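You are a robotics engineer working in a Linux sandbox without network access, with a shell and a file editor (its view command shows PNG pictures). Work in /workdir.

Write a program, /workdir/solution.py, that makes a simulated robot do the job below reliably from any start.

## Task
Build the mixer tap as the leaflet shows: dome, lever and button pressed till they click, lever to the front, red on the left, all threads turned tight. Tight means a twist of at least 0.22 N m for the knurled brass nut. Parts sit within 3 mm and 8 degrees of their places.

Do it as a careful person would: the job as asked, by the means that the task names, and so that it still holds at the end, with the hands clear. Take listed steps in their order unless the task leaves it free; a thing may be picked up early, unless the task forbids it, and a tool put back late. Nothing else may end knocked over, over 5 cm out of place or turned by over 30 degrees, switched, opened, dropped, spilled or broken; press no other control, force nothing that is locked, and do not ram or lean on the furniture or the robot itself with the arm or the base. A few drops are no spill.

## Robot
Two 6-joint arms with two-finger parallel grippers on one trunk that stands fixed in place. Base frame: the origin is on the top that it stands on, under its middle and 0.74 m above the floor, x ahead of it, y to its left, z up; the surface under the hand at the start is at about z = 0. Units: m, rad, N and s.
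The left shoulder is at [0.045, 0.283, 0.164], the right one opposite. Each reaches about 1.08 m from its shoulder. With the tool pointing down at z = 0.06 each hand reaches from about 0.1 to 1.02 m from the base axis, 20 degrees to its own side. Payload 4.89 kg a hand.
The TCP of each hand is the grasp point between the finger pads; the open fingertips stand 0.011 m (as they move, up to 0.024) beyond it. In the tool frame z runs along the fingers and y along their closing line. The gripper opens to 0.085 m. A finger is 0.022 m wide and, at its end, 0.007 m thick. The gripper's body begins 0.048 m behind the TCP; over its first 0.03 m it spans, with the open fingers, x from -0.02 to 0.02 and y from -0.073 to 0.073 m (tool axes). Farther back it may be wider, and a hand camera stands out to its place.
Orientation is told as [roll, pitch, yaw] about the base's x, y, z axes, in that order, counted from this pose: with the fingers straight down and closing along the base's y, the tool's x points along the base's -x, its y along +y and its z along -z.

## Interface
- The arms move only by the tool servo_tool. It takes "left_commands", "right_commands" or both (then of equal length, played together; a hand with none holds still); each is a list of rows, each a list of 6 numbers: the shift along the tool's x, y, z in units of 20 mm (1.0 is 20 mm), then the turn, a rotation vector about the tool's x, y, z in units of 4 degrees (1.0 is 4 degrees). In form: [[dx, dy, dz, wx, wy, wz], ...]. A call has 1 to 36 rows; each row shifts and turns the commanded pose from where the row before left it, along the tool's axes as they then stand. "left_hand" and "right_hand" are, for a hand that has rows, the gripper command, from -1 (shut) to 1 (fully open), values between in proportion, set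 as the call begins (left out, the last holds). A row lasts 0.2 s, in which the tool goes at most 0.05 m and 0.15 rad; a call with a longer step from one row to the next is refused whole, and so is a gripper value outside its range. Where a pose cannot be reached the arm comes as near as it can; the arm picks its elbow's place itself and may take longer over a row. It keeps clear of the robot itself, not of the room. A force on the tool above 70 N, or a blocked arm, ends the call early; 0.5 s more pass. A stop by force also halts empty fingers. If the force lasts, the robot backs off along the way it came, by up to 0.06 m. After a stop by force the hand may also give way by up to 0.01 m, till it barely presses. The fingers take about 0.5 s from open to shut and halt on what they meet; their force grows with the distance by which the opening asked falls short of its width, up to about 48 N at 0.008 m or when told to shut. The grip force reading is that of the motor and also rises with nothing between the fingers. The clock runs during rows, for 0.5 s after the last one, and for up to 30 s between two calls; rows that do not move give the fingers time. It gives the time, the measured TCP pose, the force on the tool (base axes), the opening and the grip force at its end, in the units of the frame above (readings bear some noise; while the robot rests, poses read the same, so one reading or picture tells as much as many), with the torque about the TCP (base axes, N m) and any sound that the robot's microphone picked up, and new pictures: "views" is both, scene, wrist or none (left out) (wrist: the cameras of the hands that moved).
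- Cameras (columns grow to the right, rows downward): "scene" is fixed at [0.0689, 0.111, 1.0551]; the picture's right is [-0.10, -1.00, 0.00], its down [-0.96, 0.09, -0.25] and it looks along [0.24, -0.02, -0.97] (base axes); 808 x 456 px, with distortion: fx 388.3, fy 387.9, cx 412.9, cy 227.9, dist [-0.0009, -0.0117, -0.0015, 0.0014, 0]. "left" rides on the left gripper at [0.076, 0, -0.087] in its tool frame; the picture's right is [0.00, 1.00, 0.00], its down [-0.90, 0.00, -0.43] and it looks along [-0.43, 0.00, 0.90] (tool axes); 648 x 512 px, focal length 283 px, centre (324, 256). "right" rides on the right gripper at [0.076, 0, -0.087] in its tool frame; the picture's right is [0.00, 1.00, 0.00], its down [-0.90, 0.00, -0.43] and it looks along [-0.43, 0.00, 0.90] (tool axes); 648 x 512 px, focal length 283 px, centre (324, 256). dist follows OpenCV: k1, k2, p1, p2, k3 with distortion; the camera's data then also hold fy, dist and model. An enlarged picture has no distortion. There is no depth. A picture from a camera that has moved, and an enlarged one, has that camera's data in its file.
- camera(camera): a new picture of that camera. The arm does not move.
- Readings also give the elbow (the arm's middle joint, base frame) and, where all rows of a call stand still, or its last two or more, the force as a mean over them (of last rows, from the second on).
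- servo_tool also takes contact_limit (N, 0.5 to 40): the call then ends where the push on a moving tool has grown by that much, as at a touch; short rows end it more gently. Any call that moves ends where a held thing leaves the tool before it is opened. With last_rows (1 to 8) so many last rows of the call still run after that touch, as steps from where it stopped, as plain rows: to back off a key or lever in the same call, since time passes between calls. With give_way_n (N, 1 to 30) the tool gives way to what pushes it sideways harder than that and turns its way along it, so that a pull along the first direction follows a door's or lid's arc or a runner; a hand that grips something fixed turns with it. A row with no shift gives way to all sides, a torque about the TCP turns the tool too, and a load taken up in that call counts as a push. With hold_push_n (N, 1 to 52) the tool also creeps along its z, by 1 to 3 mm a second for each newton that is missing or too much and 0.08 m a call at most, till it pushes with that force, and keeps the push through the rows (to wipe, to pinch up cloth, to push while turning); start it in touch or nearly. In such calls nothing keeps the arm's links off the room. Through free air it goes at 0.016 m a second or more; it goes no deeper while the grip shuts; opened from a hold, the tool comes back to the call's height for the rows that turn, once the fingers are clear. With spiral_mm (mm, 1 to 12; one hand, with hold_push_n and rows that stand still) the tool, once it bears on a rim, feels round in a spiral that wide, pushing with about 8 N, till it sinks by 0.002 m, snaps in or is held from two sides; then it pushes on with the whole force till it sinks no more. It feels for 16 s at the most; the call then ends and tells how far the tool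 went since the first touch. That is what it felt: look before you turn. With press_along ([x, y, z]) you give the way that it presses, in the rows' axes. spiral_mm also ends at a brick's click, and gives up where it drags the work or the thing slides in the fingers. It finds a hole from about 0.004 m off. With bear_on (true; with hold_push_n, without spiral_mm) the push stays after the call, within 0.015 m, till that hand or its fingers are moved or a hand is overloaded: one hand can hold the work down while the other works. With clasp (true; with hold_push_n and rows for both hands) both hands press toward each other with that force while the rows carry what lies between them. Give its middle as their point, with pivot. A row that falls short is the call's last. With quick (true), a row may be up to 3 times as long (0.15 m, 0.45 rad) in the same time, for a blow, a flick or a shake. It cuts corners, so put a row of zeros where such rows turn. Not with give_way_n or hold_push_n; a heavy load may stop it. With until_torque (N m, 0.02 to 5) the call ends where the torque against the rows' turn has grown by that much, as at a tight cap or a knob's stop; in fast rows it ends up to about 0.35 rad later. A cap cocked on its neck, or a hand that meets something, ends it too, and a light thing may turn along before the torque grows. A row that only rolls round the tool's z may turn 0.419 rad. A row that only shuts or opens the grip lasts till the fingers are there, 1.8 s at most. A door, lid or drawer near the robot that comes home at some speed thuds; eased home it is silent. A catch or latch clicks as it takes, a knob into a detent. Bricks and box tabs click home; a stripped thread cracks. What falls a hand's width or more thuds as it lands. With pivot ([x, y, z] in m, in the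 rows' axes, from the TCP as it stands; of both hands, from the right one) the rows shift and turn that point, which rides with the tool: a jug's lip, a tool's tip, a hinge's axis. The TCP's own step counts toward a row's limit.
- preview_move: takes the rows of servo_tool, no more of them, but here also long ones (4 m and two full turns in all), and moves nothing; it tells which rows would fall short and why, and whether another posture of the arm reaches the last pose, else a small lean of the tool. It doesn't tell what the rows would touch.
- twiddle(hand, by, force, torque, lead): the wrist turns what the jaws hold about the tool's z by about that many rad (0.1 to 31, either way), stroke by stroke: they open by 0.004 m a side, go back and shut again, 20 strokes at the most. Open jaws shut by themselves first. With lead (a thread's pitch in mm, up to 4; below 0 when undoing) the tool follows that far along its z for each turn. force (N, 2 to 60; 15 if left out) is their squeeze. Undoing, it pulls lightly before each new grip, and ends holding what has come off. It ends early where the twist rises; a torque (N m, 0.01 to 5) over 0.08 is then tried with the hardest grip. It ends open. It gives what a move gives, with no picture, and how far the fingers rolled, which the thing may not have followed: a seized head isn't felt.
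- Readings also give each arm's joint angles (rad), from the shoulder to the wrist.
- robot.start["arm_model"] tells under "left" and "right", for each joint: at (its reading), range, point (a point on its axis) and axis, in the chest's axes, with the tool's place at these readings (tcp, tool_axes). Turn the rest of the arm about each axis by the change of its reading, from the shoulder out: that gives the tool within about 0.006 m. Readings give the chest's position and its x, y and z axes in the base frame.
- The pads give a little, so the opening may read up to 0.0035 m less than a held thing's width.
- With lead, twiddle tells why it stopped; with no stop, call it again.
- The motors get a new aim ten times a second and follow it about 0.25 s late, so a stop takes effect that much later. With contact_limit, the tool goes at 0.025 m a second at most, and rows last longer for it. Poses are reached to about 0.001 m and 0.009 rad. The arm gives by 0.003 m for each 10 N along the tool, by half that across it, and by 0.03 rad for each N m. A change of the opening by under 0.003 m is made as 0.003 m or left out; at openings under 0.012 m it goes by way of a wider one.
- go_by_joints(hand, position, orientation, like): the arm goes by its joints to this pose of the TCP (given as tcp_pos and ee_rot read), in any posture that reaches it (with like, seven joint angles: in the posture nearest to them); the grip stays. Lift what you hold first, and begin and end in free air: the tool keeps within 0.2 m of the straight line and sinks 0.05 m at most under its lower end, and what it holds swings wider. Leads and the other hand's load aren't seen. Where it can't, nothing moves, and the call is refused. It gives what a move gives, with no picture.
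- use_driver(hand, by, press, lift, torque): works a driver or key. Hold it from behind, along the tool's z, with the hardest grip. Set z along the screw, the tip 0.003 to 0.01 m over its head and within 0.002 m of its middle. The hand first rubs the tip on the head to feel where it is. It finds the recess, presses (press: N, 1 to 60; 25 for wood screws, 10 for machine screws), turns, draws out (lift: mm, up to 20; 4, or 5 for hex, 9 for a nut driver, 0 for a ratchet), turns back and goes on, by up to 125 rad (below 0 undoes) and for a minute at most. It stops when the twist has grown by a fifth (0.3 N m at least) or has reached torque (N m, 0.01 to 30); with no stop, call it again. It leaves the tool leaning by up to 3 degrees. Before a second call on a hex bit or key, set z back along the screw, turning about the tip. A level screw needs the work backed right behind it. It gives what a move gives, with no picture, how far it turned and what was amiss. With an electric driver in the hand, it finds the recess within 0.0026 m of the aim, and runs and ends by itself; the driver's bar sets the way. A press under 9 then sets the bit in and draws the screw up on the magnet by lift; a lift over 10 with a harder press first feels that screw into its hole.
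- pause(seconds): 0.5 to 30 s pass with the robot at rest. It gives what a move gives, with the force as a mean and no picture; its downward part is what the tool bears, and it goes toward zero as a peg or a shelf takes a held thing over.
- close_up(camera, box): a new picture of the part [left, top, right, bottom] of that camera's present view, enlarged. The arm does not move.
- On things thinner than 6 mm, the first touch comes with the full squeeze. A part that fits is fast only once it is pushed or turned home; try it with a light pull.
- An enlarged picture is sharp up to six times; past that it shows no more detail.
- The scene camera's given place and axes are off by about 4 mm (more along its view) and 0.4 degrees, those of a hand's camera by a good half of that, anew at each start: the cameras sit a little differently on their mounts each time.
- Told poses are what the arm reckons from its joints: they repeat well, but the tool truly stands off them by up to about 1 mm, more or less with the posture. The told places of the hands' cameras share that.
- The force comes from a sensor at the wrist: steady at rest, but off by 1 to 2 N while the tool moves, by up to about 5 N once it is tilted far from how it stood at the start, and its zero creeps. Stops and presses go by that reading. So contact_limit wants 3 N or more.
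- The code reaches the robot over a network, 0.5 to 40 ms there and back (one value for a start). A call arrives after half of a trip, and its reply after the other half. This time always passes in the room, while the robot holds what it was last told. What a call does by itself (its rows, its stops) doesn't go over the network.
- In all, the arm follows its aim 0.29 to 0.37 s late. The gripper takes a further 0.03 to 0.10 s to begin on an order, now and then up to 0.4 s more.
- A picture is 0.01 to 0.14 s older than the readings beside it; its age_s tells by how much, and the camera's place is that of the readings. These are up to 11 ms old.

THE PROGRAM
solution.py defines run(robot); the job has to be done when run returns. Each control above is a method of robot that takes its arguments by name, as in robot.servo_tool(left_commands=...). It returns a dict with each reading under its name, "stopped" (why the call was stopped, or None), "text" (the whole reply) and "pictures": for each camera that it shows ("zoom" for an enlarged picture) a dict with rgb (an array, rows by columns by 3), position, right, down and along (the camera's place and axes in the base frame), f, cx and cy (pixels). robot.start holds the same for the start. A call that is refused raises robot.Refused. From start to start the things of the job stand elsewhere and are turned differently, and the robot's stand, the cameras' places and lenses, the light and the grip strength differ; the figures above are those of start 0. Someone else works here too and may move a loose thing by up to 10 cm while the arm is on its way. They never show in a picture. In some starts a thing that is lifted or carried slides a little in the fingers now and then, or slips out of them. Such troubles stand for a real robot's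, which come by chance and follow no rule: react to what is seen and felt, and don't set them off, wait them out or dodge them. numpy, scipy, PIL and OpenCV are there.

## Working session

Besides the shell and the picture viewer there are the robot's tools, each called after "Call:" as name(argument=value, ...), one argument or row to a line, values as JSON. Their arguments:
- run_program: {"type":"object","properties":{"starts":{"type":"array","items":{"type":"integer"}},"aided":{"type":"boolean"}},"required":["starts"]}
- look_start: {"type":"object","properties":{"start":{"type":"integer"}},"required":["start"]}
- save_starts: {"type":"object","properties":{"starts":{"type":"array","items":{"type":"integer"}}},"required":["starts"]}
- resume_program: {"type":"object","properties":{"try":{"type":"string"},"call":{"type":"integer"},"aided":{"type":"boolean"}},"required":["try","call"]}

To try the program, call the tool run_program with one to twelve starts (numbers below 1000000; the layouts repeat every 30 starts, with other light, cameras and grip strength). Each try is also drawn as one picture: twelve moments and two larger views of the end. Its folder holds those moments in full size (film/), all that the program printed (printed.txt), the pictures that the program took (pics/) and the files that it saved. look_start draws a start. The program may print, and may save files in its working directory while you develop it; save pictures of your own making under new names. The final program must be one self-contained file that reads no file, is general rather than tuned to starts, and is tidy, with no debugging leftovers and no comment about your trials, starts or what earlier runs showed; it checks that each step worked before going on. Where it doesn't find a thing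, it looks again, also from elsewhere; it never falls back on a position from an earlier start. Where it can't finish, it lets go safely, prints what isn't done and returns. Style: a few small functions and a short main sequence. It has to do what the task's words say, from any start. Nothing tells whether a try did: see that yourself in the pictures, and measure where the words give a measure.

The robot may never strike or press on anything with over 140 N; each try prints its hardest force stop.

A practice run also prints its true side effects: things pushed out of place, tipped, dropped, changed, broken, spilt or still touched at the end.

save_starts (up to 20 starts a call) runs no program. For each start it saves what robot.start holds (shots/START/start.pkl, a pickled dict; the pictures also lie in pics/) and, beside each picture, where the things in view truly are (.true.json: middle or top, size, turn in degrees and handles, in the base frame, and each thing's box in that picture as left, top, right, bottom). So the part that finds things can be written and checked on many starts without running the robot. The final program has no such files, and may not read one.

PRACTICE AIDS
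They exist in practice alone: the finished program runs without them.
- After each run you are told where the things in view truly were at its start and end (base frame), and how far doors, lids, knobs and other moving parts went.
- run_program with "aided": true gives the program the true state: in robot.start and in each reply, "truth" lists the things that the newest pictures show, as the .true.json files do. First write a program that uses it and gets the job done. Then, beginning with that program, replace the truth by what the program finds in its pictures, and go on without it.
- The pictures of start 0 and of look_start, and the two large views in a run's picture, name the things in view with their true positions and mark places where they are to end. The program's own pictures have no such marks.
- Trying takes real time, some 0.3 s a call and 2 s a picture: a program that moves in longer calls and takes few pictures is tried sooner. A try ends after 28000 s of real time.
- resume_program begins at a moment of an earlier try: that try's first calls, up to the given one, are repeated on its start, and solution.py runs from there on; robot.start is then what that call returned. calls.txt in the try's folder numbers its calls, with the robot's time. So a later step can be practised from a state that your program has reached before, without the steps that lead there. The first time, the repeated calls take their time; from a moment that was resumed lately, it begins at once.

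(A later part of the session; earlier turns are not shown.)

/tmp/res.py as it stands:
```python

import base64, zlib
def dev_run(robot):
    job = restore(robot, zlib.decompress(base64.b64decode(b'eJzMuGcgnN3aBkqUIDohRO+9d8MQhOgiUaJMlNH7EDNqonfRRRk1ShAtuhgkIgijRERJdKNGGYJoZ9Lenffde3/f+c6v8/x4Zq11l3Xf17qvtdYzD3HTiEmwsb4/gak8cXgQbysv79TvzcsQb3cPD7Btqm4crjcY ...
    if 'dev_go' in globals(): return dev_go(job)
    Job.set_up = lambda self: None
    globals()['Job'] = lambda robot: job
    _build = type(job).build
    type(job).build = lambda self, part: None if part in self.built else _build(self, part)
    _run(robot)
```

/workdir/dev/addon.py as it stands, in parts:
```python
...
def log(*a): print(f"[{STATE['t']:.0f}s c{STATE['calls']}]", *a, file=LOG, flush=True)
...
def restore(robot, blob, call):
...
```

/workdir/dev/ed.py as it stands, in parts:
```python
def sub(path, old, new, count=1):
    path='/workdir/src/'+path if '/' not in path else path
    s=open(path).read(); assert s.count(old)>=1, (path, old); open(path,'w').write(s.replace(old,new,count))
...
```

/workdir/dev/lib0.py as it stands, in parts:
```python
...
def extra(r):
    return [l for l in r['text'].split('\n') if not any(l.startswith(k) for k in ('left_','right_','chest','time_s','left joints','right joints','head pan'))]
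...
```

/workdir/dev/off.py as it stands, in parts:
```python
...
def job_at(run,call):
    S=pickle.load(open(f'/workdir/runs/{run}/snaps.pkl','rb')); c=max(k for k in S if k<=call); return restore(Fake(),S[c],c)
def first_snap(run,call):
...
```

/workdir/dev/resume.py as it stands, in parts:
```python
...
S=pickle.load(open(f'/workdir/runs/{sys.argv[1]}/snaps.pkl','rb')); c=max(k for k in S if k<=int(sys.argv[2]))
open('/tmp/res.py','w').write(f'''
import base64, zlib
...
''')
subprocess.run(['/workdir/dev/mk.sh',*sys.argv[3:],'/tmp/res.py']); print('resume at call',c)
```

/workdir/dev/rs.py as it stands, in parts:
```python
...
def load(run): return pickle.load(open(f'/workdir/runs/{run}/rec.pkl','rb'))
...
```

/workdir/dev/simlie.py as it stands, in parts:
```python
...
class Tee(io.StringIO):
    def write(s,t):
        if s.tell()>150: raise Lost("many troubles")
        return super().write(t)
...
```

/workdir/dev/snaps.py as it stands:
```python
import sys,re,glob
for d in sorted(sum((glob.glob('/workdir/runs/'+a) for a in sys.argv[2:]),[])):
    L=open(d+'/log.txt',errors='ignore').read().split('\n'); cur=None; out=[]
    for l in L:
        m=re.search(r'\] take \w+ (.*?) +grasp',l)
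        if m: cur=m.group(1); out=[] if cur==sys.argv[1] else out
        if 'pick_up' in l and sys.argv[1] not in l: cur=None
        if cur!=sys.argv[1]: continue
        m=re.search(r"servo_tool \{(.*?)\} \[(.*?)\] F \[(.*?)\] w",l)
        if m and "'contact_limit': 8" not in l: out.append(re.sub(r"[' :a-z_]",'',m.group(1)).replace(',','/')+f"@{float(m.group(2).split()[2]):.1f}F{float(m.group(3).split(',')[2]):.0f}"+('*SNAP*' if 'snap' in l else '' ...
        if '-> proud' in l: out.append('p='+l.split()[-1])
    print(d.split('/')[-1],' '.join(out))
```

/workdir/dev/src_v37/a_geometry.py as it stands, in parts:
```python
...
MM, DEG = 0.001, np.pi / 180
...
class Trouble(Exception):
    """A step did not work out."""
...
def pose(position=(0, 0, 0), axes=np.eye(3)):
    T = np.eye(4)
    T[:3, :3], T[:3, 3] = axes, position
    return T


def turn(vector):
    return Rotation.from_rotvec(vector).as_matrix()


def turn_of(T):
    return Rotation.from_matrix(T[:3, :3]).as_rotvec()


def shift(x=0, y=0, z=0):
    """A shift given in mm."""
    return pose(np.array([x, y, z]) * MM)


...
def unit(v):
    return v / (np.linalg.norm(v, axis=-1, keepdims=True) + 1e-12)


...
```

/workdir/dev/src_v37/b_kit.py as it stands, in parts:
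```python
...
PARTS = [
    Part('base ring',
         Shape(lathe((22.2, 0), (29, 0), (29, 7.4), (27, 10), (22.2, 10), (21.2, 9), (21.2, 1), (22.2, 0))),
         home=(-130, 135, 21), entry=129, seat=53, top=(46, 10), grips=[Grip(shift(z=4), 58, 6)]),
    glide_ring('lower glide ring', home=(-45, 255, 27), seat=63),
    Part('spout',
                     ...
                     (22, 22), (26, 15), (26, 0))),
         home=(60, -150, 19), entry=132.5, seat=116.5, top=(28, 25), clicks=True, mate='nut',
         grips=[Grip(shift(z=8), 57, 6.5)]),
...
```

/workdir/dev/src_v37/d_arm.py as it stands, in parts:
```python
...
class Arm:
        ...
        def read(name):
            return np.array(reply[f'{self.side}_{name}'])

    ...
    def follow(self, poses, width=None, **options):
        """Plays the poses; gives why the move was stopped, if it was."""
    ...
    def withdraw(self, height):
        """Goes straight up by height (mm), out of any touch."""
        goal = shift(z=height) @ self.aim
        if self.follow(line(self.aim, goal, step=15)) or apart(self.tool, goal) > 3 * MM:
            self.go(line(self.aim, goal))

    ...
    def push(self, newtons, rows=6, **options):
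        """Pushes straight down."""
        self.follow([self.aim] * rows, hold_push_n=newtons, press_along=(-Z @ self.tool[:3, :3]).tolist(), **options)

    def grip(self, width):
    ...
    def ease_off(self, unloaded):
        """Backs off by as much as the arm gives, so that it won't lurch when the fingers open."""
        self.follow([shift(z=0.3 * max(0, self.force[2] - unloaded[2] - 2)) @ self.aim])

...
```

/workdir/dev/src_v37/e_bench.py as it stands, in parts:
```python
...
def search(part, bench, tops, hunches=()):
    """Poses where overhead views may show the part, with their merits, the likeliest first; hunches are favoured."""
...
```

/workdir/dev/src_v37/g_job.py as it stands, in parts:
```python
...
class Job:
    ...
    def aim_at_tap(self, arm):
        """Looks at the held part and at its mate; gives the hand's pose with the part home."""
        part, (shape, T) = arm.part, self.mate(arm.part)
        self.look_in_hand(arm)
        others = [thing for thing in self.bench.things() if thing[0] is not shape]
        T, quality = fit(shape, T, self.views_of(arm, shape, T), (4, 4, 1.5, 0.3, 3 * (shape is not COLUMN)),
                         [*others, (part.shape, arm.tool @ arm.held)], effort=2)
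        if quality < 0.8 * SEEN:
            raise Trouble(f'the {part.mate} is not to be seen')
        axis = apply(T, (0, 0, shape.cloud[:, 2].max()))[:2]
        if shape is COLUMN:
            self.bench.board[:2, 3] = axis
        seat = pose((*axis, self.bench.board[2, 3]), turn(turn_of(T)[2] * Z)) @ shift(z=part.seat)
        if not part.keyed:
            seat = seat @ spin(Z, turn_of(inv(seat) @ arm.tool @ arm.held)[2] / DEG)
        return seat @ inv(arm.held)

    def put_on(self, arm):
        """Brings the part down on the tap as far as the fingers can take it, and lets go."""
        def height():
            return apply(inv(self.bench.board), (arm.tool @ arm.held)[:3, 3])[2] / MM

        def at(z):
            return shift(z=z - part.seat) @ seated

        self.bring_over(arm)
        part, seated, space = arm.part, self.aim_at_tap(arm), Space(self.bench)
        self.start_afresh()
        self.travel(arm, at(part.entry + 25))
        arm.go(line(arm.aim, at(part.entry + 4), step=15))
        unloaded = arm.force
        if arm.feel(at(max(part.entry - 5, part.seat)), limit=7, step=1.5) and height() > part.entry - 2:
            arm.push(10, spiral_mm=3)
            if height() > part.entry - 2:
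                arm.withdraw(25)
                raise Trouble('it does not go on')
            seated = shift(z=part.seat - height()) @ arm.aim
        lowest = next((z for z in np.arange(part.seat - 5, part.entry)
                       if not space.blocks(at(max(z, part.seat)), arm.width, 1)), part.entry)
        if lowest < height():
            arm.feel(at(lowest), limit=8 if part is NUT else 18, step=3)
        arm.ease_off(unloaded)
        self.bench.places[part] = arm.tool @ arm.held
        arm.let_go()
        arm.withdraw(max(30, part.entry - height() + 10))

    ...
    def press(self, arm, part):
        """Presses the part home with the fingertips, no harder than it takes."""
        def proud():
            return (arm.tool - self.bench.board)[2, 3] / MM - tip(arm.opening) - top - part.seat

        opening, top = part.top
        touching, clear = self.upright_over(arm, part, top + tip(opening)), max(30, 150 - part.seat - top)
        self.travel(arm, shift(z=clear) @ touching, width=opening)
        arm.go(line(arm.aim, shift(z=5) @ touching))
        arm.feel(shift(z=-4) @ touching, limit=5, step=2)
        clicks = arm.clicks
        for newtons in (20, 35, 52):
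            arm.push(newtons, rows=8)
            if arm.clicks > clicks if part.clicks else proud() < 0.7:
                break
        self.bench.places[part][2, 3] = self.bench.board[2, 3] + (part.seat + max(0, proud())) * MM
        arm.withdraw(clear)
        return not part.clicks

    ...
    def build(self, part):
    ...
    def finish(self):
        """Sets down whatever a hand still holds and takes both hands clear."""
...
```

```bash
cd /workdir && cat > /tmp/sp.py <<'EOF'
import sys,re,glob,numpy as np
rows=[]
for d in sorted(glob.glob('/workdir/runs/03[1-47]*')):
    cur=side=None
    for l in open(d+'/log.txt',errors='ignore'):
        m=re.search(r'\] take (\w+) (.*?) +grasp',l)
        if m: side,cur=m.groups()
        m=re.search(r"spiral_mm.*?(\[-?0.0.*?\])(.{0,50})",l)
        if m: rows.append((cur,side,d[-2:],np.round(np.array(eval(m.group(1)))*1e3,1),m.group(2)))
for r in sorted(rows,key=lambda r:r[:2]): print(*r)
EOF
python /tmp/sp.py; python dev/snaps.py 'base ring' '037*' | cut -c5-150;  python dev/snaps.py 'spout' '037*' | cut -c5-150;python dev/snaps.py 'cartridge' '03[1-47]*' | cut -c5-150
```

```text
base ring left 22 [ -0.5   0.2 -59.9] ', 'stopped in row 6 (left hand): it sank and bear
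button right 71 [-0.6 -0.6  0.2] ', 'stopped in row 6 (right hand): it sank and bea
dome right 14 [-0.3 -0.5 -3.2] ', 'stopped in row 6 (right hand): it sank and bea
dome right 68 [-0.2 -0.3 -7. ] ', 'stopped in row 6 (right hand): it sank and bea
dome right 42 [-0.1 -0.3 -4.4] ', 'stopped in row 6 (right hand): it sank and bea
dome right 63 [-0.8 -0.6 -5.9] ', 'stopped in row 6 (right hand): it sank and bea
lever right 14 [ 0.1 -0.6  0.2] ', 'stopped in row 6 (right hand): it sank and bea
lever right 36 [   0.  300. 1800.]  w 44.1 ['the right tool went since the first touc
lever right 68 [ 0.   0.  -8.1] ', 'stopped in row 6 (right hand): it sank and bea
lever right 71 [ 0.  -0.2 -8.1] ', 'stopped in row 6 (right hand): it sank and bea
lower glide ring left 37 [-0.8  0.7 -0.1] ', 'stopped in row 6 (left hand): it sank and bear
lower glide ring left 46 [-0.5  0.7  0. ] ', 'stopped in row 6 (left hand): it sank and bear
lower glide ring left 54 [-1.   0.5  0. ] ', 'stopped in row 6 (left hand): it sank and bear
lower glide ring left 58 [ -0.2   0.4 -56. ] ', 'stopped in row 6 (left hand): it sank and bear
spout right 36 [  1.   -0.1 -35.1] ', 'stopped in row 6 (right hand): it sank and bea
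upper glide ring left 37 [ -0.2   0.2 -13.3] ', 'stopped in row 6 (left hand): it sank and bear
upper glide ring left 46 [  0.1   0.6 -13.6] ', 'stopped in row 6 (left hand): it sank and bear
upper glide ring left 54 [ 0.6  0.2 -0.4] ']
upper glide ring left 63 [-0.2  0.6  0.2] ', 'stopped in row 6 (left hand): it sank and bear
start48 7@142.8F-0 18@85.3F-0 p=0.67
start54 7@141.2F-0 18@87.9F4 p=1.11
start56 7@142.8F0 18@87.6F2 p=0.67
start58 7@141.8F-0 18@86.3F-0 p=15.04 5@95.7F0 20@91.2F20 35@91.1F35 52@91.0F53 @127.7F-0 p=0.96
start63 7@142.1F-1 18@86.6F-0 p=0.86
start71 7@142.6F1 18@88.1F1 p=0.71
start48 7@177.3F-4 18@120.9F10 p=1.06
start54 7@177.2F-3 18@120.8F12 p=1.93 5@133.9F3 20@133.4F20 p=1.66
start56 7@178.4F-4 18@121.1F12 p=0.91
start58 7@177.3F-4 18@121.2F7 p=1.02
start63 7@178.5F-4 18@121.9F-2 p=1.38
start71 7@181.1F-4 18@123.8F11 p=1.19
start14 7@195.0F-0 18@173.9F-5 p=8.45 5@188.4F1 20@186.6F19 35@181.1F35 p=1.2
start19 7@197.0F-0 18@166.5F12 p=1.26
start21 7@195.5F0 18@166.7F11 p=1.43
start22 7@194.8F-0 18@166.9F14 p=2.13 5@182.4F1 20@181.2F19 p=0.98
start23 7@194.9F-1 18@166.5F14 p=1.52
start27 7@195.2F0 18@167.9F2 p=2.9 5@183.4F1 20@181.5F20 p=1.48
start17 7@196.5F0 18@183.0F0 p=18.0 5@198.5F1 20@198.0F20 35@181.5F32 p=1.5
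start20 7@194.7F-1 18@184.4F1 p=19.22 5@199.5F1 20@198.3F19 35@181.7F32 p=1.67
start25 7@195.0F-0 18@166.6F10 p=1.18
start29 7@193.7F-0 18@165.8F0 p=1.13
start30 7@194.3F0 18@182.0F-3 p=18.17 5@197.6F1 20@195.9F16 35@181.4F33 p=1.94
start40 7@197.0F4 18@165.7F1 p=1.09
start31 7@195.0F0 18@167.3F14 p=2.28 5@182.5F1 20@181.3F18 p=1.31
start32 7@194.7F-0 18@184.3F0 p=18.48 5@199.3F0 20@196.8F18 35@183.6F25 52@181.5F52 p=1.15
start34 7@194.9F0 18@173.2F1 p=7.52 5@188.1F1 20@187.4F21 35@187.3F35 52@187.1F51 p=1.01
start35 7@193.8F0 18@182.6F-1 p=18.17 5@198.5F1 20@195.0F18 35@181.7F35 p=1.77
start36 7@194.1F-0 18@182.3F-2 p=17.78 5@198.1F1 20@196.7F17 35@181.4F34 p=1.63
start68 7@195.7F0 18@166.5F12 p=0.88
start37 7@193.5F-0 18@166.4F13 p=2.05 5@181.7F0 20@180.9F20 p=1.18
start39 7@194.5F0 18@182.3F-3 p=17.76 5@197.8F0 20@194.1F16 35@181.4F36 p=1.42
start42 7@195.0F1 18@182.9F1 p=17.07 5@197.5F1 20@195.6F18 35@181.6F27 p=1.09
start43 7@195.3F0 18@184.2F1 p=18.67 5@198.8F1 20@198.5F19 35@181.1F32 p=1.81
start45 7@194.6F1 18@166.0F12 p=1.18
start46 7@195.0F0 18@172.0F1 p=2.04 5@181.1F0 20@181.0F20 p=1.94
start48 7@195.3F0 18@184.5F2 p=18.62 5@198.8F1 20@198.2F20 35@187.4F25 52@181.0F51 p=1.93
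start54 7@194.2F-1 18@181.5F-4 p=17.22 5@197.4F1 20@197.0F19 35@180.9F33 p=1.16
start56 7@194.3F0 18@166.6F13 p=2.01 5@181.7F0 20@181.0F19 p=1.44
start58 7@193.7F-0 18@183.2F-0 p=18.51 5@198.7F1 20@195.4F16 35@181.5F34 p=1.76
start63 7@194.7F0 18@166.3F14 p=1.52
start71 7@194.7F-0 18@166.1F12 p=1.89 5@181.8F1 20@181.3F21 p=1.62
```

```bash
cd /workdir && cat > /tmp/e.py <<'EOF'
exec(open('/workdir/dev/ed.py').read())
sub('src/d_arm.py','''        """Pushes straight down."""
        self.follow([self.aim] * rows, hold_push_n=newtons, press_along=(-Z @ self.tool[:3, :3]).tolist(), **options)
''','''        """Pushes straight down; gives why it was stopped, if it was."""
        down = -Z @ self.tool[:3, :3]
        return self.follow([self.aim] * rows, hold_push_n=newtons, press_along=down.tolist(), **options)
''')
sub('src/g_job.py','''        for newtons in (20, 35, 52):
            arm.push(newtons, rows=8)
            if arm.clicks > clicks if part.clicks else proud() < 0.7:
                break
''','''        for newtons in (20, 35, 52):
            stopped = arm.push(newtons if proud() < 3 else min(newtons, 35), rows=8)    # or it would slam home
            if stopped or (arm.clicks > clicks if part.clicks else proud() < 0.7):
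                break
''')
sub('src/g_job.py','''        seat = pose((*axis, self.bench.board[2, 3]), turn(turn_of(T)[2] * Z)) @ shift(z=part.seat)
''','''        axis = axis + 0.3 * MM * arm.tries * unit(arm.base[:2] - axis)      # the arm gives outward where it touches
        seat = pose((*axis, self.bench.board[2, 3]), turn(turn_of(T)[2] * Z)) @ shift(z=part.seat)
''')
sub('src/g_job.py','''        arm.ease_off(unloaded)
        self.bench.places[part] = arm.tool @ arm.held
''','''        if part.clicks and height() > max(lowest, part.seat) + 4:
            arm.withdraw(part.entry + 25 - height())
            raise Trouble('it jams on the way down')
        arm.ease_off(unloaded)
        self.bench.places[part] = arm.tool @ arm.held
''')
EOF
cat dev/ed.py; python /tmp/e.py
cat > dev/resume_many.py <<'EOF'
# resume_many.py 'LOGTEXT' RUN... [+extra.py]: resumes each run at the last snapshot before the last put_on after LOGTEXT
import pickle,sys,base64,zlib,subprocess,re
blobs=[]
for run in [a for a in sys.argv[2:] if a[0]!='+']:
    t=open(f'/workdir/runs/{run}/log.txt',errors='ignore').read(); t=t[t.rindex(sys.argv[1]):]
    call=int(re.search(r'c(\d+)\] put_on',t).group(1))
    S=pickle.load(open(f'/workdir/runs/{run}/snaps.pkl','rb')); c=max(k for k in S if k<=call)
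    blobs.append((c,base64.b64encode(zlib.compress(S[c])))); print(run,c)
open('/tmp/res.py','w').write(f'''
import base64, zlib
def dev_run(robot):
    B = [(c, zlib.decompress(base64.b64decode(b))) for c, b in {blobs!r}]
    c, blob = min(B, key=lambda cb: sum(np.abs(a['joints'] - robot.start[a['side'] + '_joint angles']).sum() for a in pickle.loads(cb[1])['arms']))
    job = restore(robot, blob, c)
    return dev_go(job)
''')
subprocess.run(['/workdir/dev/mk.sh',*[a[1:] for a in sys.argv[2:] if a[0]=='+'],'/tmp/res.py'])
EOF
cat > /tmp/x_dome.py <<'EOF'
def dev_go(job):
    for part in PARTS[6:]: job.build(part)
    job.finish()
EOF
python dev/resume_many.py 'take right dome' 037_start63 033_start35 031_start14 034_start45 032_start40 033_start68 +/tmp/x_dome.py
```

```text
def sub(path, old, new, count=1):
    path='/workdir/src/'+path if '/' not in path else path
    s=open(path).read(); assert s.count(old)>=1, (path, old); open(path,'w').write(s.replace(old,new,count))
def between(path, start, end, new):
    path='/workdir/src/'+path if '/' not in path else path
    s=open(path).read(); i=s.index(start); j=s.index(end,i+1) if end else len(s); open(path,'w').write(s[:i]+new+s[j:])
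1640 solution.py
037_start63 223
033_start35 282
031_start14 232
034_start45 239
032_start40 252
033_start68 221
```

Call:
resume_program(
  try="037_start63",
  call=223,
)

```text
start 63: the program ran to its end; ended at 591 s after 101 calls; force stops 0; side effects: none; picture: runs/038_start63/film.png
truly, at the start (base frame, m): tap base ring middle [0.255, 0.155, 0.026], turned -90.0 degrees; glide ring middle [0.25, 0.275, 0.029], turned -90.0 degrees; tap spout middle [0.386, 0.185, 0.049], turned -90.0 degrees; glide ring middle [0.34, 0.275, 0.029], turned -90.0 degrees; tap cartridge middle [0.307, -0.21, 0.046], turned 82.0 degrees; knurled brass nut middle [0.35, -0.13, 0.026], turned -90.0 degrees; tap dome middle [0.445, -0.13, 0.032], turned -90.0 degrees; tap lever middle [0.404, -0.235, 0.038], turned -90.0 degrees; hot and cold button middle [0.255, -0.225, 0.029], turned -90.0 degrees; tap body middle [0.385, 0.02, 0.072], turned -90.0 degrees; tap leaflet middle [0.632, -0.074, 0.133], turned -96.0 degrees; tap kit board middle [0.34, 0.02, 0.023], turned -90.0 degrees
truly, at the end (base frame, m): tap base ring middle [0.385, 0.019, 0.058], turned -89.0 degrees; glide ring middle [0.385, 0.02, 0.113], turned -91.0 degrees; tap spout middle [0.318, 0.019, 0.1], turned -89.0 degrees; glide ring middle [0.385, 0.02, 0.065], turned -89.0 degrees; tap cartridge middle [0.384, 0.02, 0.126], turned -89.0 degrees; knurled brass nut middle [0.385, 0.02, 0.125], turned -105.0 degrees; tap dome middle [0.385, 0.02, 0.129], turned -90.0 degrees; tap lever middle [0.349, 0.019, 0.163], turned -89.0 degrees; hot and cold button middle [0.385, 0.02, 0.171], turned -88.0 degrees; tap leaflet middle [0.632, -0.074, 0.133], turned -96.0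 degrees; tap body middle [0.385, 0.02, 0.072], turned -90.0 degrees
```

Call:
resume_program(
  try="033_start35",
  call=282,
)

```text
start 35: the program ran to its end; ended at 693 s after 99 calls; force stops 0; side effects: none; picture: runs/039_start35/film.png
truly, at the start (base frame, m): tap base ring middle [0.255, 0.155, 0.026], turned -90.0 degrees; glide ring middle [0.25, 0.275, 0.029], turned -90.0 degrees; tap spout middle [0.386, 0.185, 0.049], turned -90.0 degrees; glide ring middle [0.34, 0.275, 0.029], turned -90.0 degrees; tap cartridge middle [0.198, -0.072, 0.046], turned -16.0 degrees; knurled brass nut middle [0.35, -0.13, 0.026], turned -90.0 degrees; tap dome middle [0.445, -0.13, 0.032], turned -90.0 degrees; tap lever middle [0.404, -0.235, 0.038], turned -90.0 degrees; hot and cold button middle [0.255, -0.225, 0.029], turned -90.0 degrees; tap leaflet middle [0.639, 0.104, 0.133], turned -84.0 degrees; tap body middle [0.385, 0.02, 0.072], turned -90.0 degrees; tap kit board middle [0.34, 0.02, 0.023], turned -90.0 degrees
truly, at the end (base frame, m): tap base ring middle [0.385, 0.02, 0.058], turned -90.0 degrees; glide ring middle [0.385, 0.02, 0.113], turned -90.0 degrees; tap spout middle [0.318, 0.02, 0.1], turned -90.0 degrees; glide ring middle [0.385, 0.02, 0.065], turned -89.0 degrees; tap dome middle [0.385, 0.02, 0.129], turned -96.0 degrees; tap lever middle [0.349, 0.02, 0.163], turned -91.0 degrees; hot and cold button middle [0.385, 0.02, 0.171], turned -91.0 degrees; tap leaflet middle [0.639, 0.104, 0.133], turned -84.0 degrees; tap body middle [0.385, 0.02, 0.072], turned -90.0 degrees
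```

Call:
resume_program(
  try="031_start14",
  call=232,
)

```text
start 14: the program ran to its end; ended at 587 s after 101 calls; force stops 0; side effects: none; picture: runs/040_start14/film.png
truly, at the start (base frame, m): tap base ring middle [0.205, 0.155, 0.026], turned -90.0 degrees; glide ring middle [0.2, 0.275, 0.029], turned -90.0 degrees; tap spout middle [0.336, 0.185, 0.049], turned -90.0 degrees; glide ring middle [0.29, 0.275, 0.029], turned -90.0 degrees; tap cartridge middle [0.153, 0.06, 0.046], turned 179.0 degrees; knurled brass nut middle [0.3, -0.13, 0.026], turned -90.0 degrees; tap dome middle [0.395, -0.13, 0.032], turned -90.0 degrees; tap lever middle [0.354, -0.235, 0.038], turned -90.0 degrees; hot and cold button middle [0.205, -0.225, 0.029], turned -90.0 degrees; tap leaflet middle [0.572, -0.06, 0.133], turned -87.0 degrees
truly, at the end (base frame, m): tap base ring middle [0.335, 0.02, 0.058], turned -90.0 degrees; glide ring middle [0.335, 0.019, 0.113], turned -90.0 degrees; tap spout middle [0.268, 0.019, 0.1], turned -89.0 degrees; glide ring middle [0.335, 0.02, 0.065], turned -90.0 degrees; tap dome middle [0.335, 0.02, 0.129], turned -90.0 degrees; tap lever middle [0.299, 0.02, 0.163], turned -90.0 degrees; hot and cold button middle [0.335, 0.02, 0.171], turned -91.0 degrees; tap leaflet middle [0.572, -0.06, 0.133], turned -87.0 degrees
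```

```bash
cd /workdir && cat > /tmp/show.py <<'EOF'
import sys,re,glob
for d in sorted(sum((glob.glob('/workdir/runs/'+a) for a in sys.argv[1:]),[])):
    o=[]
    for l in open(d+'/log.txt',errors='ignore'):
        m=re.search(r"servo_tool \{(.*?)\} \[(.*?)\] F (\[.*?\]) w \S+ (.*)",l)
        if m and "'contact_limit': 8" not in l: o.append(re.sub(r"[' :a-z_]",'',m.group(1))+'@'+m.group(2).split()[2]+'F%.0f'%eval(m.group(3))[2]+('T' if 'stopped in row' in m.group(4) else '')+''.join(re.findall(r'\[-?0.0.*?\]',m.group(4)))+('*SNAP*' if 'snap' in l else '')+(' FORCESTOP' if 'passed its limit' in l else ''))
        if '-> proud' in l: o.append('p='+l.split()[-1])
        if 'TROUBLE' in l: o.append(l.split(']')[1].strip())
        m=re.search(r'\] (pick_up|put_back|find|hand_over) (.*)',l)
        if m: o.append('\n   '+m.group(0)[2:])
    print(d.split('/')[-1],*o)
EOF
python /tmp/show.py '038*' '039*' '040*'
```

```text
038_start63 7@149.2F1 18@139.7F15 p=1.75 5@166.6F2T 20@165.F21*SNAP* p=0.49 
   pick_up lever 7@178.3F-1 18@173.2F11 p=0.66 5@194.5F2T 20@194.2F19 35@193.2F34*SNAP* p=0.03 
   pick_up button 7@196.7F4 18@196.7F4 p=0.74 5@203.8F1T 20@203.3F19 35@202.F35*SNAP* p=-0.07
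039_start35 7@148.4F0 18@139.2F15 p=1.89 5@166.8F2T 20@165.3F20*SNAP* p=0.66 
   pick_up lever 7@178.1F-1 18@173.1F12 p=1.09 5@194.7F1T 20@194.4F20 35@193.1F36*SNAP* p=0.11 
   pick_up button 7@195.9F4 18@195.9F3 p=0.89 5@203.8F3T 20@202.4F18*SNAP* p=0.42
040_start14 7@148.8F-1 18@139.5F1T p=1.76 5@166.5F1T 20@165.4F20*SNAP* @186.3F0T p=0.52 
   pick_up lever 7@179.5F-1 18@173.7F11 p=0.82 5@194.5F1T 20@194.3F19 35@193.1F36*SNAP* p=-0.32 
   pick_up button 7@196.4F1 18@196.1F15 p=1.3 5@203.6F0T 20@203.F20 35@201.9F35*SNAP* p=0.05
```

```bash
cd /workdir && cat > /tmp/x_dome.py <<'EOF'
_aim = Job.aim_at_tap
OFFS = [0.5, 1.0, -0.6]
def _biased(self, arm):
    T = _aim(self, arm)
    if OFFS:
        o = OFFS.pop(0); log('OFFSET', o, 'tries', arm.tries)
        T = pose((*(o * MM * unit(T[:2, 3] - arm.base[:2])), 0)) @ T
    return T
Job.aim_at_tap = _biased
def dev_go(job):
    for part in PARTS[6:7]: job.build(part)
    job.finish()
EOF
python dev/resume_many.py 'take right dome' 037_start63 033_start35 031_start14 +/tmp/x_dome.py
```

```text
1649 solution.py
037_start63 223
033_start35 282
031_start14 232
```

Call:
resume_program(
  try="037_start63",
  call=223,
)

```text
start 63: the program ran to its end; ended at 499 s after 28 calls; force stops 0; side effects: none; picture: runs/041_start63/film.png
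truly, at the start (base frame, m): tap base ring middle [0.255, 0.155, 0.026], turned -90.0 degrees; glide ring middle [0.25, 0.275, 0.029], turned -90.0 degrees; tap spout middle [0.386, 0.185, 0.049], turned -90.0 degrees; glide ring middle [0.34, 0.275, 0.029], turned -90.0 degrees; tap cartridge middle [0.307, -0.21, 0.046], turned 82.0 degrees; knurled brass nut middle [0.35, -0.13, 0.026], turned -90.0 degrees; tap dome middle [0.445, -0.13, 0.032], turned -90.0 degrees; tap lever middle [0.404, -0.235, 0.038], turned -90.0 degrees; hot and cold button middle [0.255, -0.225, 0.029], turned -90.0 degrees; tap body middle [0.385, 0.02, 0.072], turned -90.0 degrees; tap leaflet middle [0.632, -0.074, 0.133], turned -96.0 degrees; tap kit board middle [0.34, 0.02, 0.023], turned -90.0 degrees
truly, at the end (base frame, m): tap base ring middle [0.385, 0.019, 0.058], turned -89.0 degrees; glide ring middle [0.385, 0.02, 0.113], turned -91.0 degrees; tap spout middle [0.318, 0.019, 0.1], turned -89.0 degrees; glide ring middle [0.385, 0.019, 0.065], turned -89.0 degrees; tap cartridge middle [0.384, 0.02, 0.126], turned -89.0 degrees; knurled brass nut middle [0.385, 0.019, 0.125], turned -105.0 degrees; tap dome middle [0.385, 0.019, 0.129], turned -91.0 degrees; tap lever middle [0.404, -0.235, 0.038], turned -90.0 degrees; hot and cold button middle [0.255, -0.225, 0.029], turned -90.0 degrees; tap leaflet middle [0.632, -0.074, 0.133], turned -96.0 degrees; tap body middle [0.385, 0.019, 0.072], turned -90.0 degrees
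```

Call:
resume_program(
  try="033_start35",
  call=282,
)

```text
start 35: the program ran to its end; ended at 621 s after 41 calls; force stops 0; side effects: none; picture: runs/042_start35/film.png
truly, at the start (base frame, m): tap base ring middle [0.255, 0.155, 0.026], turned -90.0 degrees; glide ring middle [0.25, 0.275, 0.029], turned -90.0 degrees; tap spout middle [0.386, 0.185, 0.049], turned -90.0 degrees; glide ring middle [0.34, 0.275, 0.029], turned -90.0 degrees; tap cartridge middle [0.198, -0.072, 0.046], turned -16.0 degrees; knurled brass nut middle [0.35, -0.13, 0.026], turned -90.0 degrees; tap dome middle [0.445, -0.13, 0.032], turned -90.0 degrees; tap lever middle [0.404, -0.235, 0.038], turned -90.0 degrees; hot and cold button middle [0.255, -0.225, 0.029], turned -90.0 degrees; tap leaflet middle [0.639, 0.104, 0.133], turned -84.0 degrees; tap body middle [0.385, 0.02, 0.072], turned -90.0 degrees; tap kit board middle [0.34, 0.02, 0.023], turned -90.0 degrees
truly, at the end (base frame, m): tap base ring middle [0.385, 0.02, 0.058], turned -90.0 degrees; glide ring middle [0.385, 0.02, 0.113], turned -90.0 degrees; tap spout middle [0.319, 0.02, 0.1], turned -90.0 degrees; glide ring middle [0.385, 0.02, 0.065], turned -89.0 degrees; tap cartridge middle [0.383, 0.02, 0.126], turned -91.0 degrees; knurled brass nut middle [0.385, 0.02, 0.125], turned -105.0 degrees; tap dome middle [0.385, 0.02, 0.129], turned -97.0 degrees; tap lever middle [0.404, -0.235, 0.038], turned -90.0 degrees; hot and cold button middle [0.255, -0.225, 0.029], turned -90.0 degrees; tap leaflet middle [0.639, 0.104, 0.133], turned -84.0 degrees; tap body middle [0.385, 0.02, 0.072], turned -90.0 degrees
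dome: it jams on the way down
```

Call:
resume_program(
  try="031_start14",
  call=232,
)

```text
start 14: the program ran to its end; ended at 543 s after 62 calls; force stops 0; side effects: none; picture: runs/043_start14/film.png
truly, at the start (base frame, m): tap base ring middle [0.205, 0.155, 0.026], turned -90.0 degrees; glide ring middle [0.2, 0.275, 0.029], turned -90.0 degrees; tap spout middle [0.336, 0.185, 0.049], turned -90.0 degrees; glide ring middle [0.29, 0.275, 0.029], turned -90.0 degrees; tap cartridge middle [0.153, 0.06, 0.046], turned 179.0 degrees; knurled brass nut middle [0.3, -0.13, 0.026], turned -90.0 degrees; tap dome middle [0.395, -0.13, 0.032], turned -90.0 degrees; tap lever middle [0.354, -0.235, 0.038], turned -90.0 degrees; hot and cold button middle [0.205, -0.225, 0.029], turned -90.0 degrees; tap leaflet middle [0.572, -0.06, 0.133], turned -87.0 degrees
truly, at the end (base frame, m): tap base ring middle [0.335, 0.019, 0.058], turned -90.0 degrees; glide ring middle [0.335, 0.019, 0.113], turned -90.0 degrees; tap spout middle [0.268, 0.019, 0.1], turned -89.0 degrees; glide ring middle [0.335, 0.02, 0.065], turned -90.0 degrees; tap cartridge middle [0.333, 0.02, 0.126], turned -91.0 degrees; knurled brass nut middle [0.335, 0.02, 0.125], turned -105.0 degrees; tap dome middle [0.335, 0.02, 0.129], turned -89.0 degrees; tap lever middle [0.354, -0.235, 0.038], turned -90.0 degrees; hot and cold button middle [0.205, -0.225, 0.029], turned -90.0 degrees; tap leaflet middle [0.572, -0.06, 0.133], turned -87.0 degrees
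dome: it jams on the way down
dome: it jams on the way down
```

```bash
cd /workdir && python /tmp/show.py '04[123]*'; grep -h "INHAND\|OFFSET" runs/04[123]*/log.txt | cut -c1-130
```

```text
041_start63 7@152.4F-0T 10,3@139.4F2T[-0.0007, -0.0008, -0.0124] 18@139.2F15 p=1.77 5@166.6F1T 20@165.F20*SNAP* p=0.74
042_start35 7@152.F1T 10,3@143.5F0T[-0.0004, -0.0005, -0.0083] 18@143.F-0T TROUBLE in put_on it jams on the way down 7@152.4F1T 10,3@141.3F1T[-0.0007, -0.0005, -0.0109] 18@137.7F12*SNAP* p=0.64 5@165.6F2T 20@165.3F20 35@165.4F35 52@165.3F52 @165.8F3T p=0.88
043_start14 7@152.6F0T 10,3@144.5F0T[-0.0008, -0.0011, -0.0079] 18@144.1F1T TROUBLE in put_on it jams on the way down 7@149.6F0 18@145.6F-0T TROUBLE in put_on it jams on the way down 
   put_back right 5@42.8F4 
   pick_up dome 7@149.3F-1 18@139.4F16 p=1.59 5@166.6F1T 20@165.9F20 35@165.1F35*SNAP* @181.6F-1T p=0.4
[464s c226]   fit dome q=0.79 INHAND d=[ 0.24  0.65 -0.06] dr=[ 0.38 -0.22  0.  ] at [ 0.41  0.35 21.52] pics [226]
[464s c226]   fit dome q=0.79 INHAND d=[ 0.24  0.65 -0.06] dr=[ 0.38 -0.22  0.  ] at [ 0.41  0.35 21.52] pics [226]
[464s c227] OFFSET 0.5 tries 1
[572s c285]   fit dome q=0.77 INHAND d=[ 0.12 -0.32 -0.26] dr=[ 0.33 -0.2  -0.  ] at [ 0.75  0.05 21.41] pics [285]
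[572s c285]   fit dome q=0.77 INHAND d=[ 0.12 -0.32 -0.27] dr=[ 0.33 -0.21 -0.  ] at [ 0.76  0.04 21.4 ] pics [285]
[572s c286] OFFSET 0.5 tries 1
[585s c296]   fit dome q=0.79 INHAND d=[ 0.82  0.01 -0.23] dr=[-4.67  4.83 -0.  ] at [ 1.57  0.06 21.17] pics [296]
[585s c296]   fit dome q=0.79 INHAND d=[ 0.82  0.01 -0.23] dr=[-4.68  4.83 -0.  ] at [ 1.57  0.06 21.18] pics [296]
[585s c297] OFFSET 1.0 tries 2
[463s c235]   fit dome q=0.84 INHAND d=[ 0.27 -0.52  0.45] dr=[ 0.33 -0.18  0.  ] at [ 0.4   0.15 21.72] pics [235]
[463s c235]   fit dome q=0.84 INHAND d=[ 0.27 -0.52  0.45] dr=[ 0.33 -0.17  0.  ] at [ 0.4   0.15 21.71] pics [235]
[463s c236] OFFSET 0.5 tries 1
[476s c246]   fit dome q=0.28 INHAND d=[-1.35 -0.87 -0.23] dr=[-2.12 -0.6   0.  ] at [-0.95 -0.71 21.49] pics [246]
[476s c246]   fit dome q=0.75 INHAND d=[ 0.92 -0.01  1.14] dr=[-11.33  11.2   -0.  ] at [ 1.32  0.14 22.85] pics [246]
[476s c247] OFFSET 1.0 tries 2
[511s c269]   fit dome q=0.83 INHAND d=[ 0.02 -0.58  0.38] dr=[ 0.15 -0.15  0.  ] at [-0.1   0.1  21.85] pics [269]
[511s c269]   fit dome q=0.83 INHAND d=[ 0.02 -0.58  0.38] dr=[ 0.15 -0.15  0.  ] at [-0.1   0.1  21.86] pics [269]
[511s c270] OFFSET -0.6 tries 1
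```

```bash
cd /workdir && cat > /tmp/e.py <<'EOF'
exec(open('/workdir/dev/ed.py').read())
sub('src/g_job.py','''            stopped = arm.push(newtons if proud() < 3 else min(newtons, 35), rows=8)    # or it would slam home
''','''            gently = clicks or proud() > 3      # it is home already, or it would slam home
            stopped = arm.push(min(newtons, 35) if gently else newtons, rows=8)
''')
sub('src/b_kit.py','top=(28, 25)','top=(31, 25)')
EOF
python /tmp/e.py; cat src/*.py | awk 'length>120{print NR": "length": "$0}'; cat src/e_bench.py; sed -n 203,222p src/g_job.py
```

```text
324: 122:             ends = outline.points[:, None] + np.array([[-0.5], [0.5]]) * (outline.tangents.T * outline.lengths).T[:, None]
678: 125:             return 'every row is in reach' in self.robot.preview_move(**{self.side + '_commands': rows_along(poses)})['text']
1105: 126:             bench.places[SPOUT], _ = best(fit(SPOUT.shape, bench.seat(SPOUT, yaw), tops, (1, 1, 1, 0, 3), bench.things(SPOUT))
1160: 121:             T, quality = fit_widening(part, guess, views, ((2, 2, 1, 2), (6, 6, 4, 8)), self.space(arm, but=part).things)
1369: 122:         T, quality = best(fit(part.shape, shift(z=z) @ seat, views, (1.5, 1.5, 1.2, 1.5, 12 * part.keyed), bench.things())
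1419: 128:             way = [self.bench.seat(part, k * yaw) @ at @ pointing(roll, lean) for k in np.linspace(1, 0, 2 + int(abs(yaw) / 3))]


# ---------------------------------------------------------------- the bench: where things are

def relief(*shapes):
    """The heights of the shapes' level faces, less their rims, on a grid of 1 mm with their origin in its middle."""
    heights = np.zeros((1000, 1000), np.float32)
    for corners in sorted(np.concatenate([shape.triangles for shape in shapes]), key=lambda t: t[:, 2].min()):
        cv2.fillConvexPoly(heights, np.round(corners[:, :2] / MM + 500).astype(np.int32), corners[:, 2].min())
    return cv2.erode(heights, np.ones((3, 3)))


RELIEF = relief(BOARD, HOLDERS)


class Bench:
    """The poses of the board, the leaflet and the parts, as last seen."""

    def __init__(self, board, leaflet):
        self.board, self.leaflet, self.places, self.former = board, leaflet, {}, {}

    def forget(self, part):
        self.former[part] = self.places.pop(part)
        return self.former[part]

    def home(self, part):
        return self.board @ shift(*part.home)

    def seat(self, part, yaw=0):
        return self.board @ shift(z=part.seat) @ spin(Z, yaw)

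    def things(self, but=None):
        return [(BOARD, self.board), (COLUMN, self.board), (HOLDERS, self.board), (LEAFLET, self.leaflet),
                *((part.shape, T) for part, T in self.places.items() if part is not but)]

    def above_floor(self, points):
        """How high each point is over the table, the board, a holder or the tap's plate."""
        local = apply(inv(self.board), points)
        x, y = np.clip(np.round(local[:, :2] / MM + 500).astype(int), 0, 999).T
        return local[:, 2] - RELIEF[y, x]

    def gap_under(self, part, T):
        return np.percentile(self.above_floor(apply(T, part.shape.cloud)), 2)

    def laid_down(self, part, T, ray=Z):
        """T moved along the ray till the part rests on what is under it."""
        for _ in range(2):
            T = pose(-ray / ray[2] * self.gap_under(part, T)) @ T
        return T

    def yaw(self, part):
        """By how many degrees a part is turned away from the front."""
        return turn_of(inv(self.board) @ self.places[part])[2] / DEG

    def lift(self, part, T):
        """How far (mm) a part at T has to go straight up to be free of its holder or of the tap."""
        x, y, z = apply(inv(self.board), T[:3, 3]) / MM
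        return max(35, part.entry + 20 - z) if np.hypot(x, y) < 15 else 35

    def on_tap(self, part, T):
        """Whether a part at T sits on the tap, be it home or not."""
        local = inv(self.board) @ T
        return (np.hypot(*local[:2, 3]) < 3 * MM and angle(local[:3, 2], Z) < 10
                and part.seat - 4 < local[2, 3] / MM < part.entry - 1)


def overhead(views):
    """The table as from straight above, 1 mm a pixel, pieced from views with the same eye."""
    left, top, height, rgb = -0.15, 0.7, 0.03, np.zeros((1400, 1000, 3), np.uint8)
    pixels = np.float32([(300, 500), (700, 500), (700, 900), (300, 900)])
    ground = np.c_[(left, top) + pixels * (MM, -MM), [height] * 4]
    for view in views:
        warp = cv2.getPerspectiveTransform(np.float32(view.project(ground)), pixels)
        cv2.warpPerspective(view.rgb, warp, rgb.shape[1::-1], rgb, borderMode=cv2.BORDER_TRANSPARENT)
    x, y, z = (view.eye - (left, top, height)) / MM
    return View(dict(rgb=rgb, f=z, cx=x + 0.5, cy=0.5 - y), pose(view.eye, np.diag([1, -1, -1])), view.hand)


def attitudes(part):
    """The ways that a part may lie, with its middle at the origin, turned in steps that move its ends a little."""
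    for x, y in part.rests:
        round_from_above = x % 180 == 0 and not part.long
        steps = 1 if round_from_above else int(max(24, part.shape.radius / 0.0015))
        for k in range(steps):
            yield spin(Z, 360 * k / steps) @ spin(Y, y) @ spin(X, x) @ pose(-part.shape.middle)


def sightings(part, view, floor, low, high):
    """Slides the part's outlines over an overhead view, from corner low to corner high: the peaks' poses and scores."""
    cell, pad, layers = 0.003, 40, {}
    x, y = np.meshgrid(*(np.arange(a - pad * cell, b + pad * cell, cell) for a, b in zip(low, high)), indexing='ij')
    images = dict(zip('cs', cv2.split(view.field(2.5))), **view.colours)

    def layer(name, point):
        i, j, level = np.round(point / (cell, cell, 0.005)).astype(int) + (pad, pad, 0)
        if (name, level) not in layers:
            layers[name, level] = sample(images[name], view.project(np.dstack([x, y, 0 * x + level * 0.005])))
        return layers[name, level][i:len(x) - 2 * pad + i, j:x.shape[1] - 2 * pad + j]

    for T in attitudes(part):
        T = pose((0, 0, floor - apply(T, part.shape.cloud)[:, 2].min())) @ T
        outline = Outline(part.shape, pose(view.eye * (1, 1, 0)) @ T, view)
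        points, tangents = outline.evenly(60)
        score = 0
        for point, (c, s) in zip(apply(T, points), doubled_angle(unit((tangents @ T[:3, :3].T)[:, 1::-1])).tolist()):
            score += (c * layer('c', point) + s * layer('s', point)) / 60
        for colour, spots in outline.spots.items():
            score += 0.2 * sum(layer(colour, spot) for spot in apply(T, spots)) / len(spots)
        peaks = np.argwhere(score == cv2.dilate(score, np.ones((9, 9))))
        for i, j in peaks[np.argsort(-score[tuple(peaks.T)])[:12]]:
            yield pose((x[i + pad, j + pad], y[i + pad, j + pad], 0)) @ T, score[i, j]


def merit(part, T, bench, views):
    """How much speaks for a part at T: edges that nothing else accounts for, and that it is not sunk or afloat."""
    others, support, shown, whole, colours = bench.things(but=part), 0, 0, 1e-6, 0
    for view in views:
        outline = Outline(part.shape, T, view, others)
        if len(outline.points):
            new = sample(view.known, view.project(apply(T, outline.points))[None])[0] == 0
            support += outline.equations(T, part.shape.middle, 3)[2][new].sum()
            shown += outline.lengths[new].sum()
            colours += outline.colour_scores(T[None])[0] / len(views)
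        whole += Outline(part.shape, T, view).lengths.sum()
    gap = 0 if bench.on_tap(part, T) else bench.gap_under(part, T)
    return support / max(shown, 0.6 * whole) + colours - min(0.15, 15 * max(0, abs(gap) - 3 * MM))


def distinct(poses, count, differ):
    """The first so many poses that differ from all before them."""
    kept = []
    for T in poses:
        if all(differ(T, U) for U in kept):
            kept.append(T)
        if len(kept) == count:
            break
    return kept


def search(part, bench, tops, hunches=()):
    """Poses where overhead views may show the part, with their merits, the likeliest first; hunches are favoured."""
    def middle(T):
        return apply(T, part.shape.middle)

    def in_the_open(T):
        behind = apply(inv(bench.leaflet), middle(T))
        return behind[0] < 0 or abs(behind[1]) > 0.21

    others, tap = bench.things(but=part), bench.board[:2, 3]
    tops = [top.without(others) for top in tops]
    areas = (0.008, (-0.05, tap[1] - 0.6), (0.7, tap[1] + 0.6)), (0.053, tap - 0.08, tap + 0.08)
    found = [(score, T, top.eye) for top in tops for area in areas for T, score in sightings(part, top, *area)]
    found = [bench.laid_down(part, T, middle(T) - eye)
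             for _, T, eye in sorted(found, key=lambda sighting: -sighting[0])[:1500] if in_the_open(T)]
    leads = []
    for spot in distinct(found, 10, lambda T, U: np.linalg.norm(middle(T) - middle(U)) > 0.02):
        near = (T for T in found if np.linalg.norm(middle(T) - middle(spot)) < 0.02)
        fits = [fit(part.shape, T, tops, (7, 7, 7, 15, 12 * part.keyed), others)[0] for T in distinct(near, 3, turned)]
        leads.append(best((T, merit(part, T, bench, tops)) for T in fits))
    for hunch in hunches:
        T, _ = fit(part.shape, hunch, tops, (4, 4, 8, 12, 12 * part.keyed), others)
        leads.append((T, merit(part, T, bench, tops) + 0.1))
    return sorted(leads, key=lambda lead: -lead[1])


def identify(part, lead, bench, views):
    """The pose near a lead that close views bear out best, whichever way the part lies, and its merit."""
    others, at = bench.things(but=part), pose(apply(lead, part.shape.middle))
    views = [view.without(others) for view in views]
    nudges = np.random.default_rng(0).uniform(-1, 1, (500, 6)) * np.repeat([7 * MM, 10 * DEG], 3)
    rough = []
    for T in (bench.laid_down(part, at @ attitude) for attitude in attitudes(part)):
        outlines = [o for o in (Outline(part.shape, T, view) for view in views) if len(o.points) > 12]
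        rough.append((T, np.max(sum(o.scores(nudged(T, nudges, part.shape.middle), 1.5 * MM) for o in outlines))))
    guesses = distinct((T for T, _ in sorted(rough, key=lambda guess: -guess[1])), 6, turned)
    fits = [fit(part.shape, T, views, (9, 9, 9, 25, 15 * part.keyed), others, effort=3)[0] for T in (lead, *guesses)]
    flip = shift(z=part.top[1]) @ spin(X, 180)
    fits += [fit(part.shape, T @ flip, views, (4, 4, 6, 12, 8 * part.keyed), others, effort=2)[0] for T in fits]
    fits = sorted(fits, key=lambda T: -merit(part, T, bench, views))[:4]
    fits = [fit_part(part, T, views, (2, 2, 2, 4, 4 * part.keyed), others)[0] for T in fits]
    return best((T, merit(part, T, bench, views) * (1 if len(views) > 1 else 0.6)) for T in fits)
                break
        else:
            self.bench.forget(part)
            raise Trouble('no hand can get at it')
        T = self.bench.places[part] = self.look(arm, part, self.bench.forget(part))
        grasp = space.grasp_of(part, T, variants, margin=1)
        if not grasp or turned(arm.aim, T @ grasp.tool) or not arm.can_follow(line(arm.aim, T @ grasp.tool)):
            raise Trouble('it lies differently than it seemed')
        self.take(arm, part, self.bench.forget(part), grasp)
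        arm.withdraw(self.bench.lift(part, T))

    def approach(self, arm, part, T, grasp):
        """Goes to a grasp's standoff, if the arm can also take the part and bring it to the tap; gives whether."""
        tool, held = T @ grasp.tool, inv(grasp.tool)
        space, lifted = Space(self.bench, but=part), shift(z=self.bench.lift(part, T)) @ tool
        onward = line(tool @ STANDOFF, tool) + line(tool, lifted)
        way, joints = self.route(arm, tool @ STANDOFF, grasp.opening) or (None, None)
        joints = space.reach(arm, onward, joints) if way else None
        if joints is not None and grasp.for_building:
            goal = shift(z=part.entry - part.seat + 25) @ seat_tools(arm, part, self.bench.board, held)[0]
```

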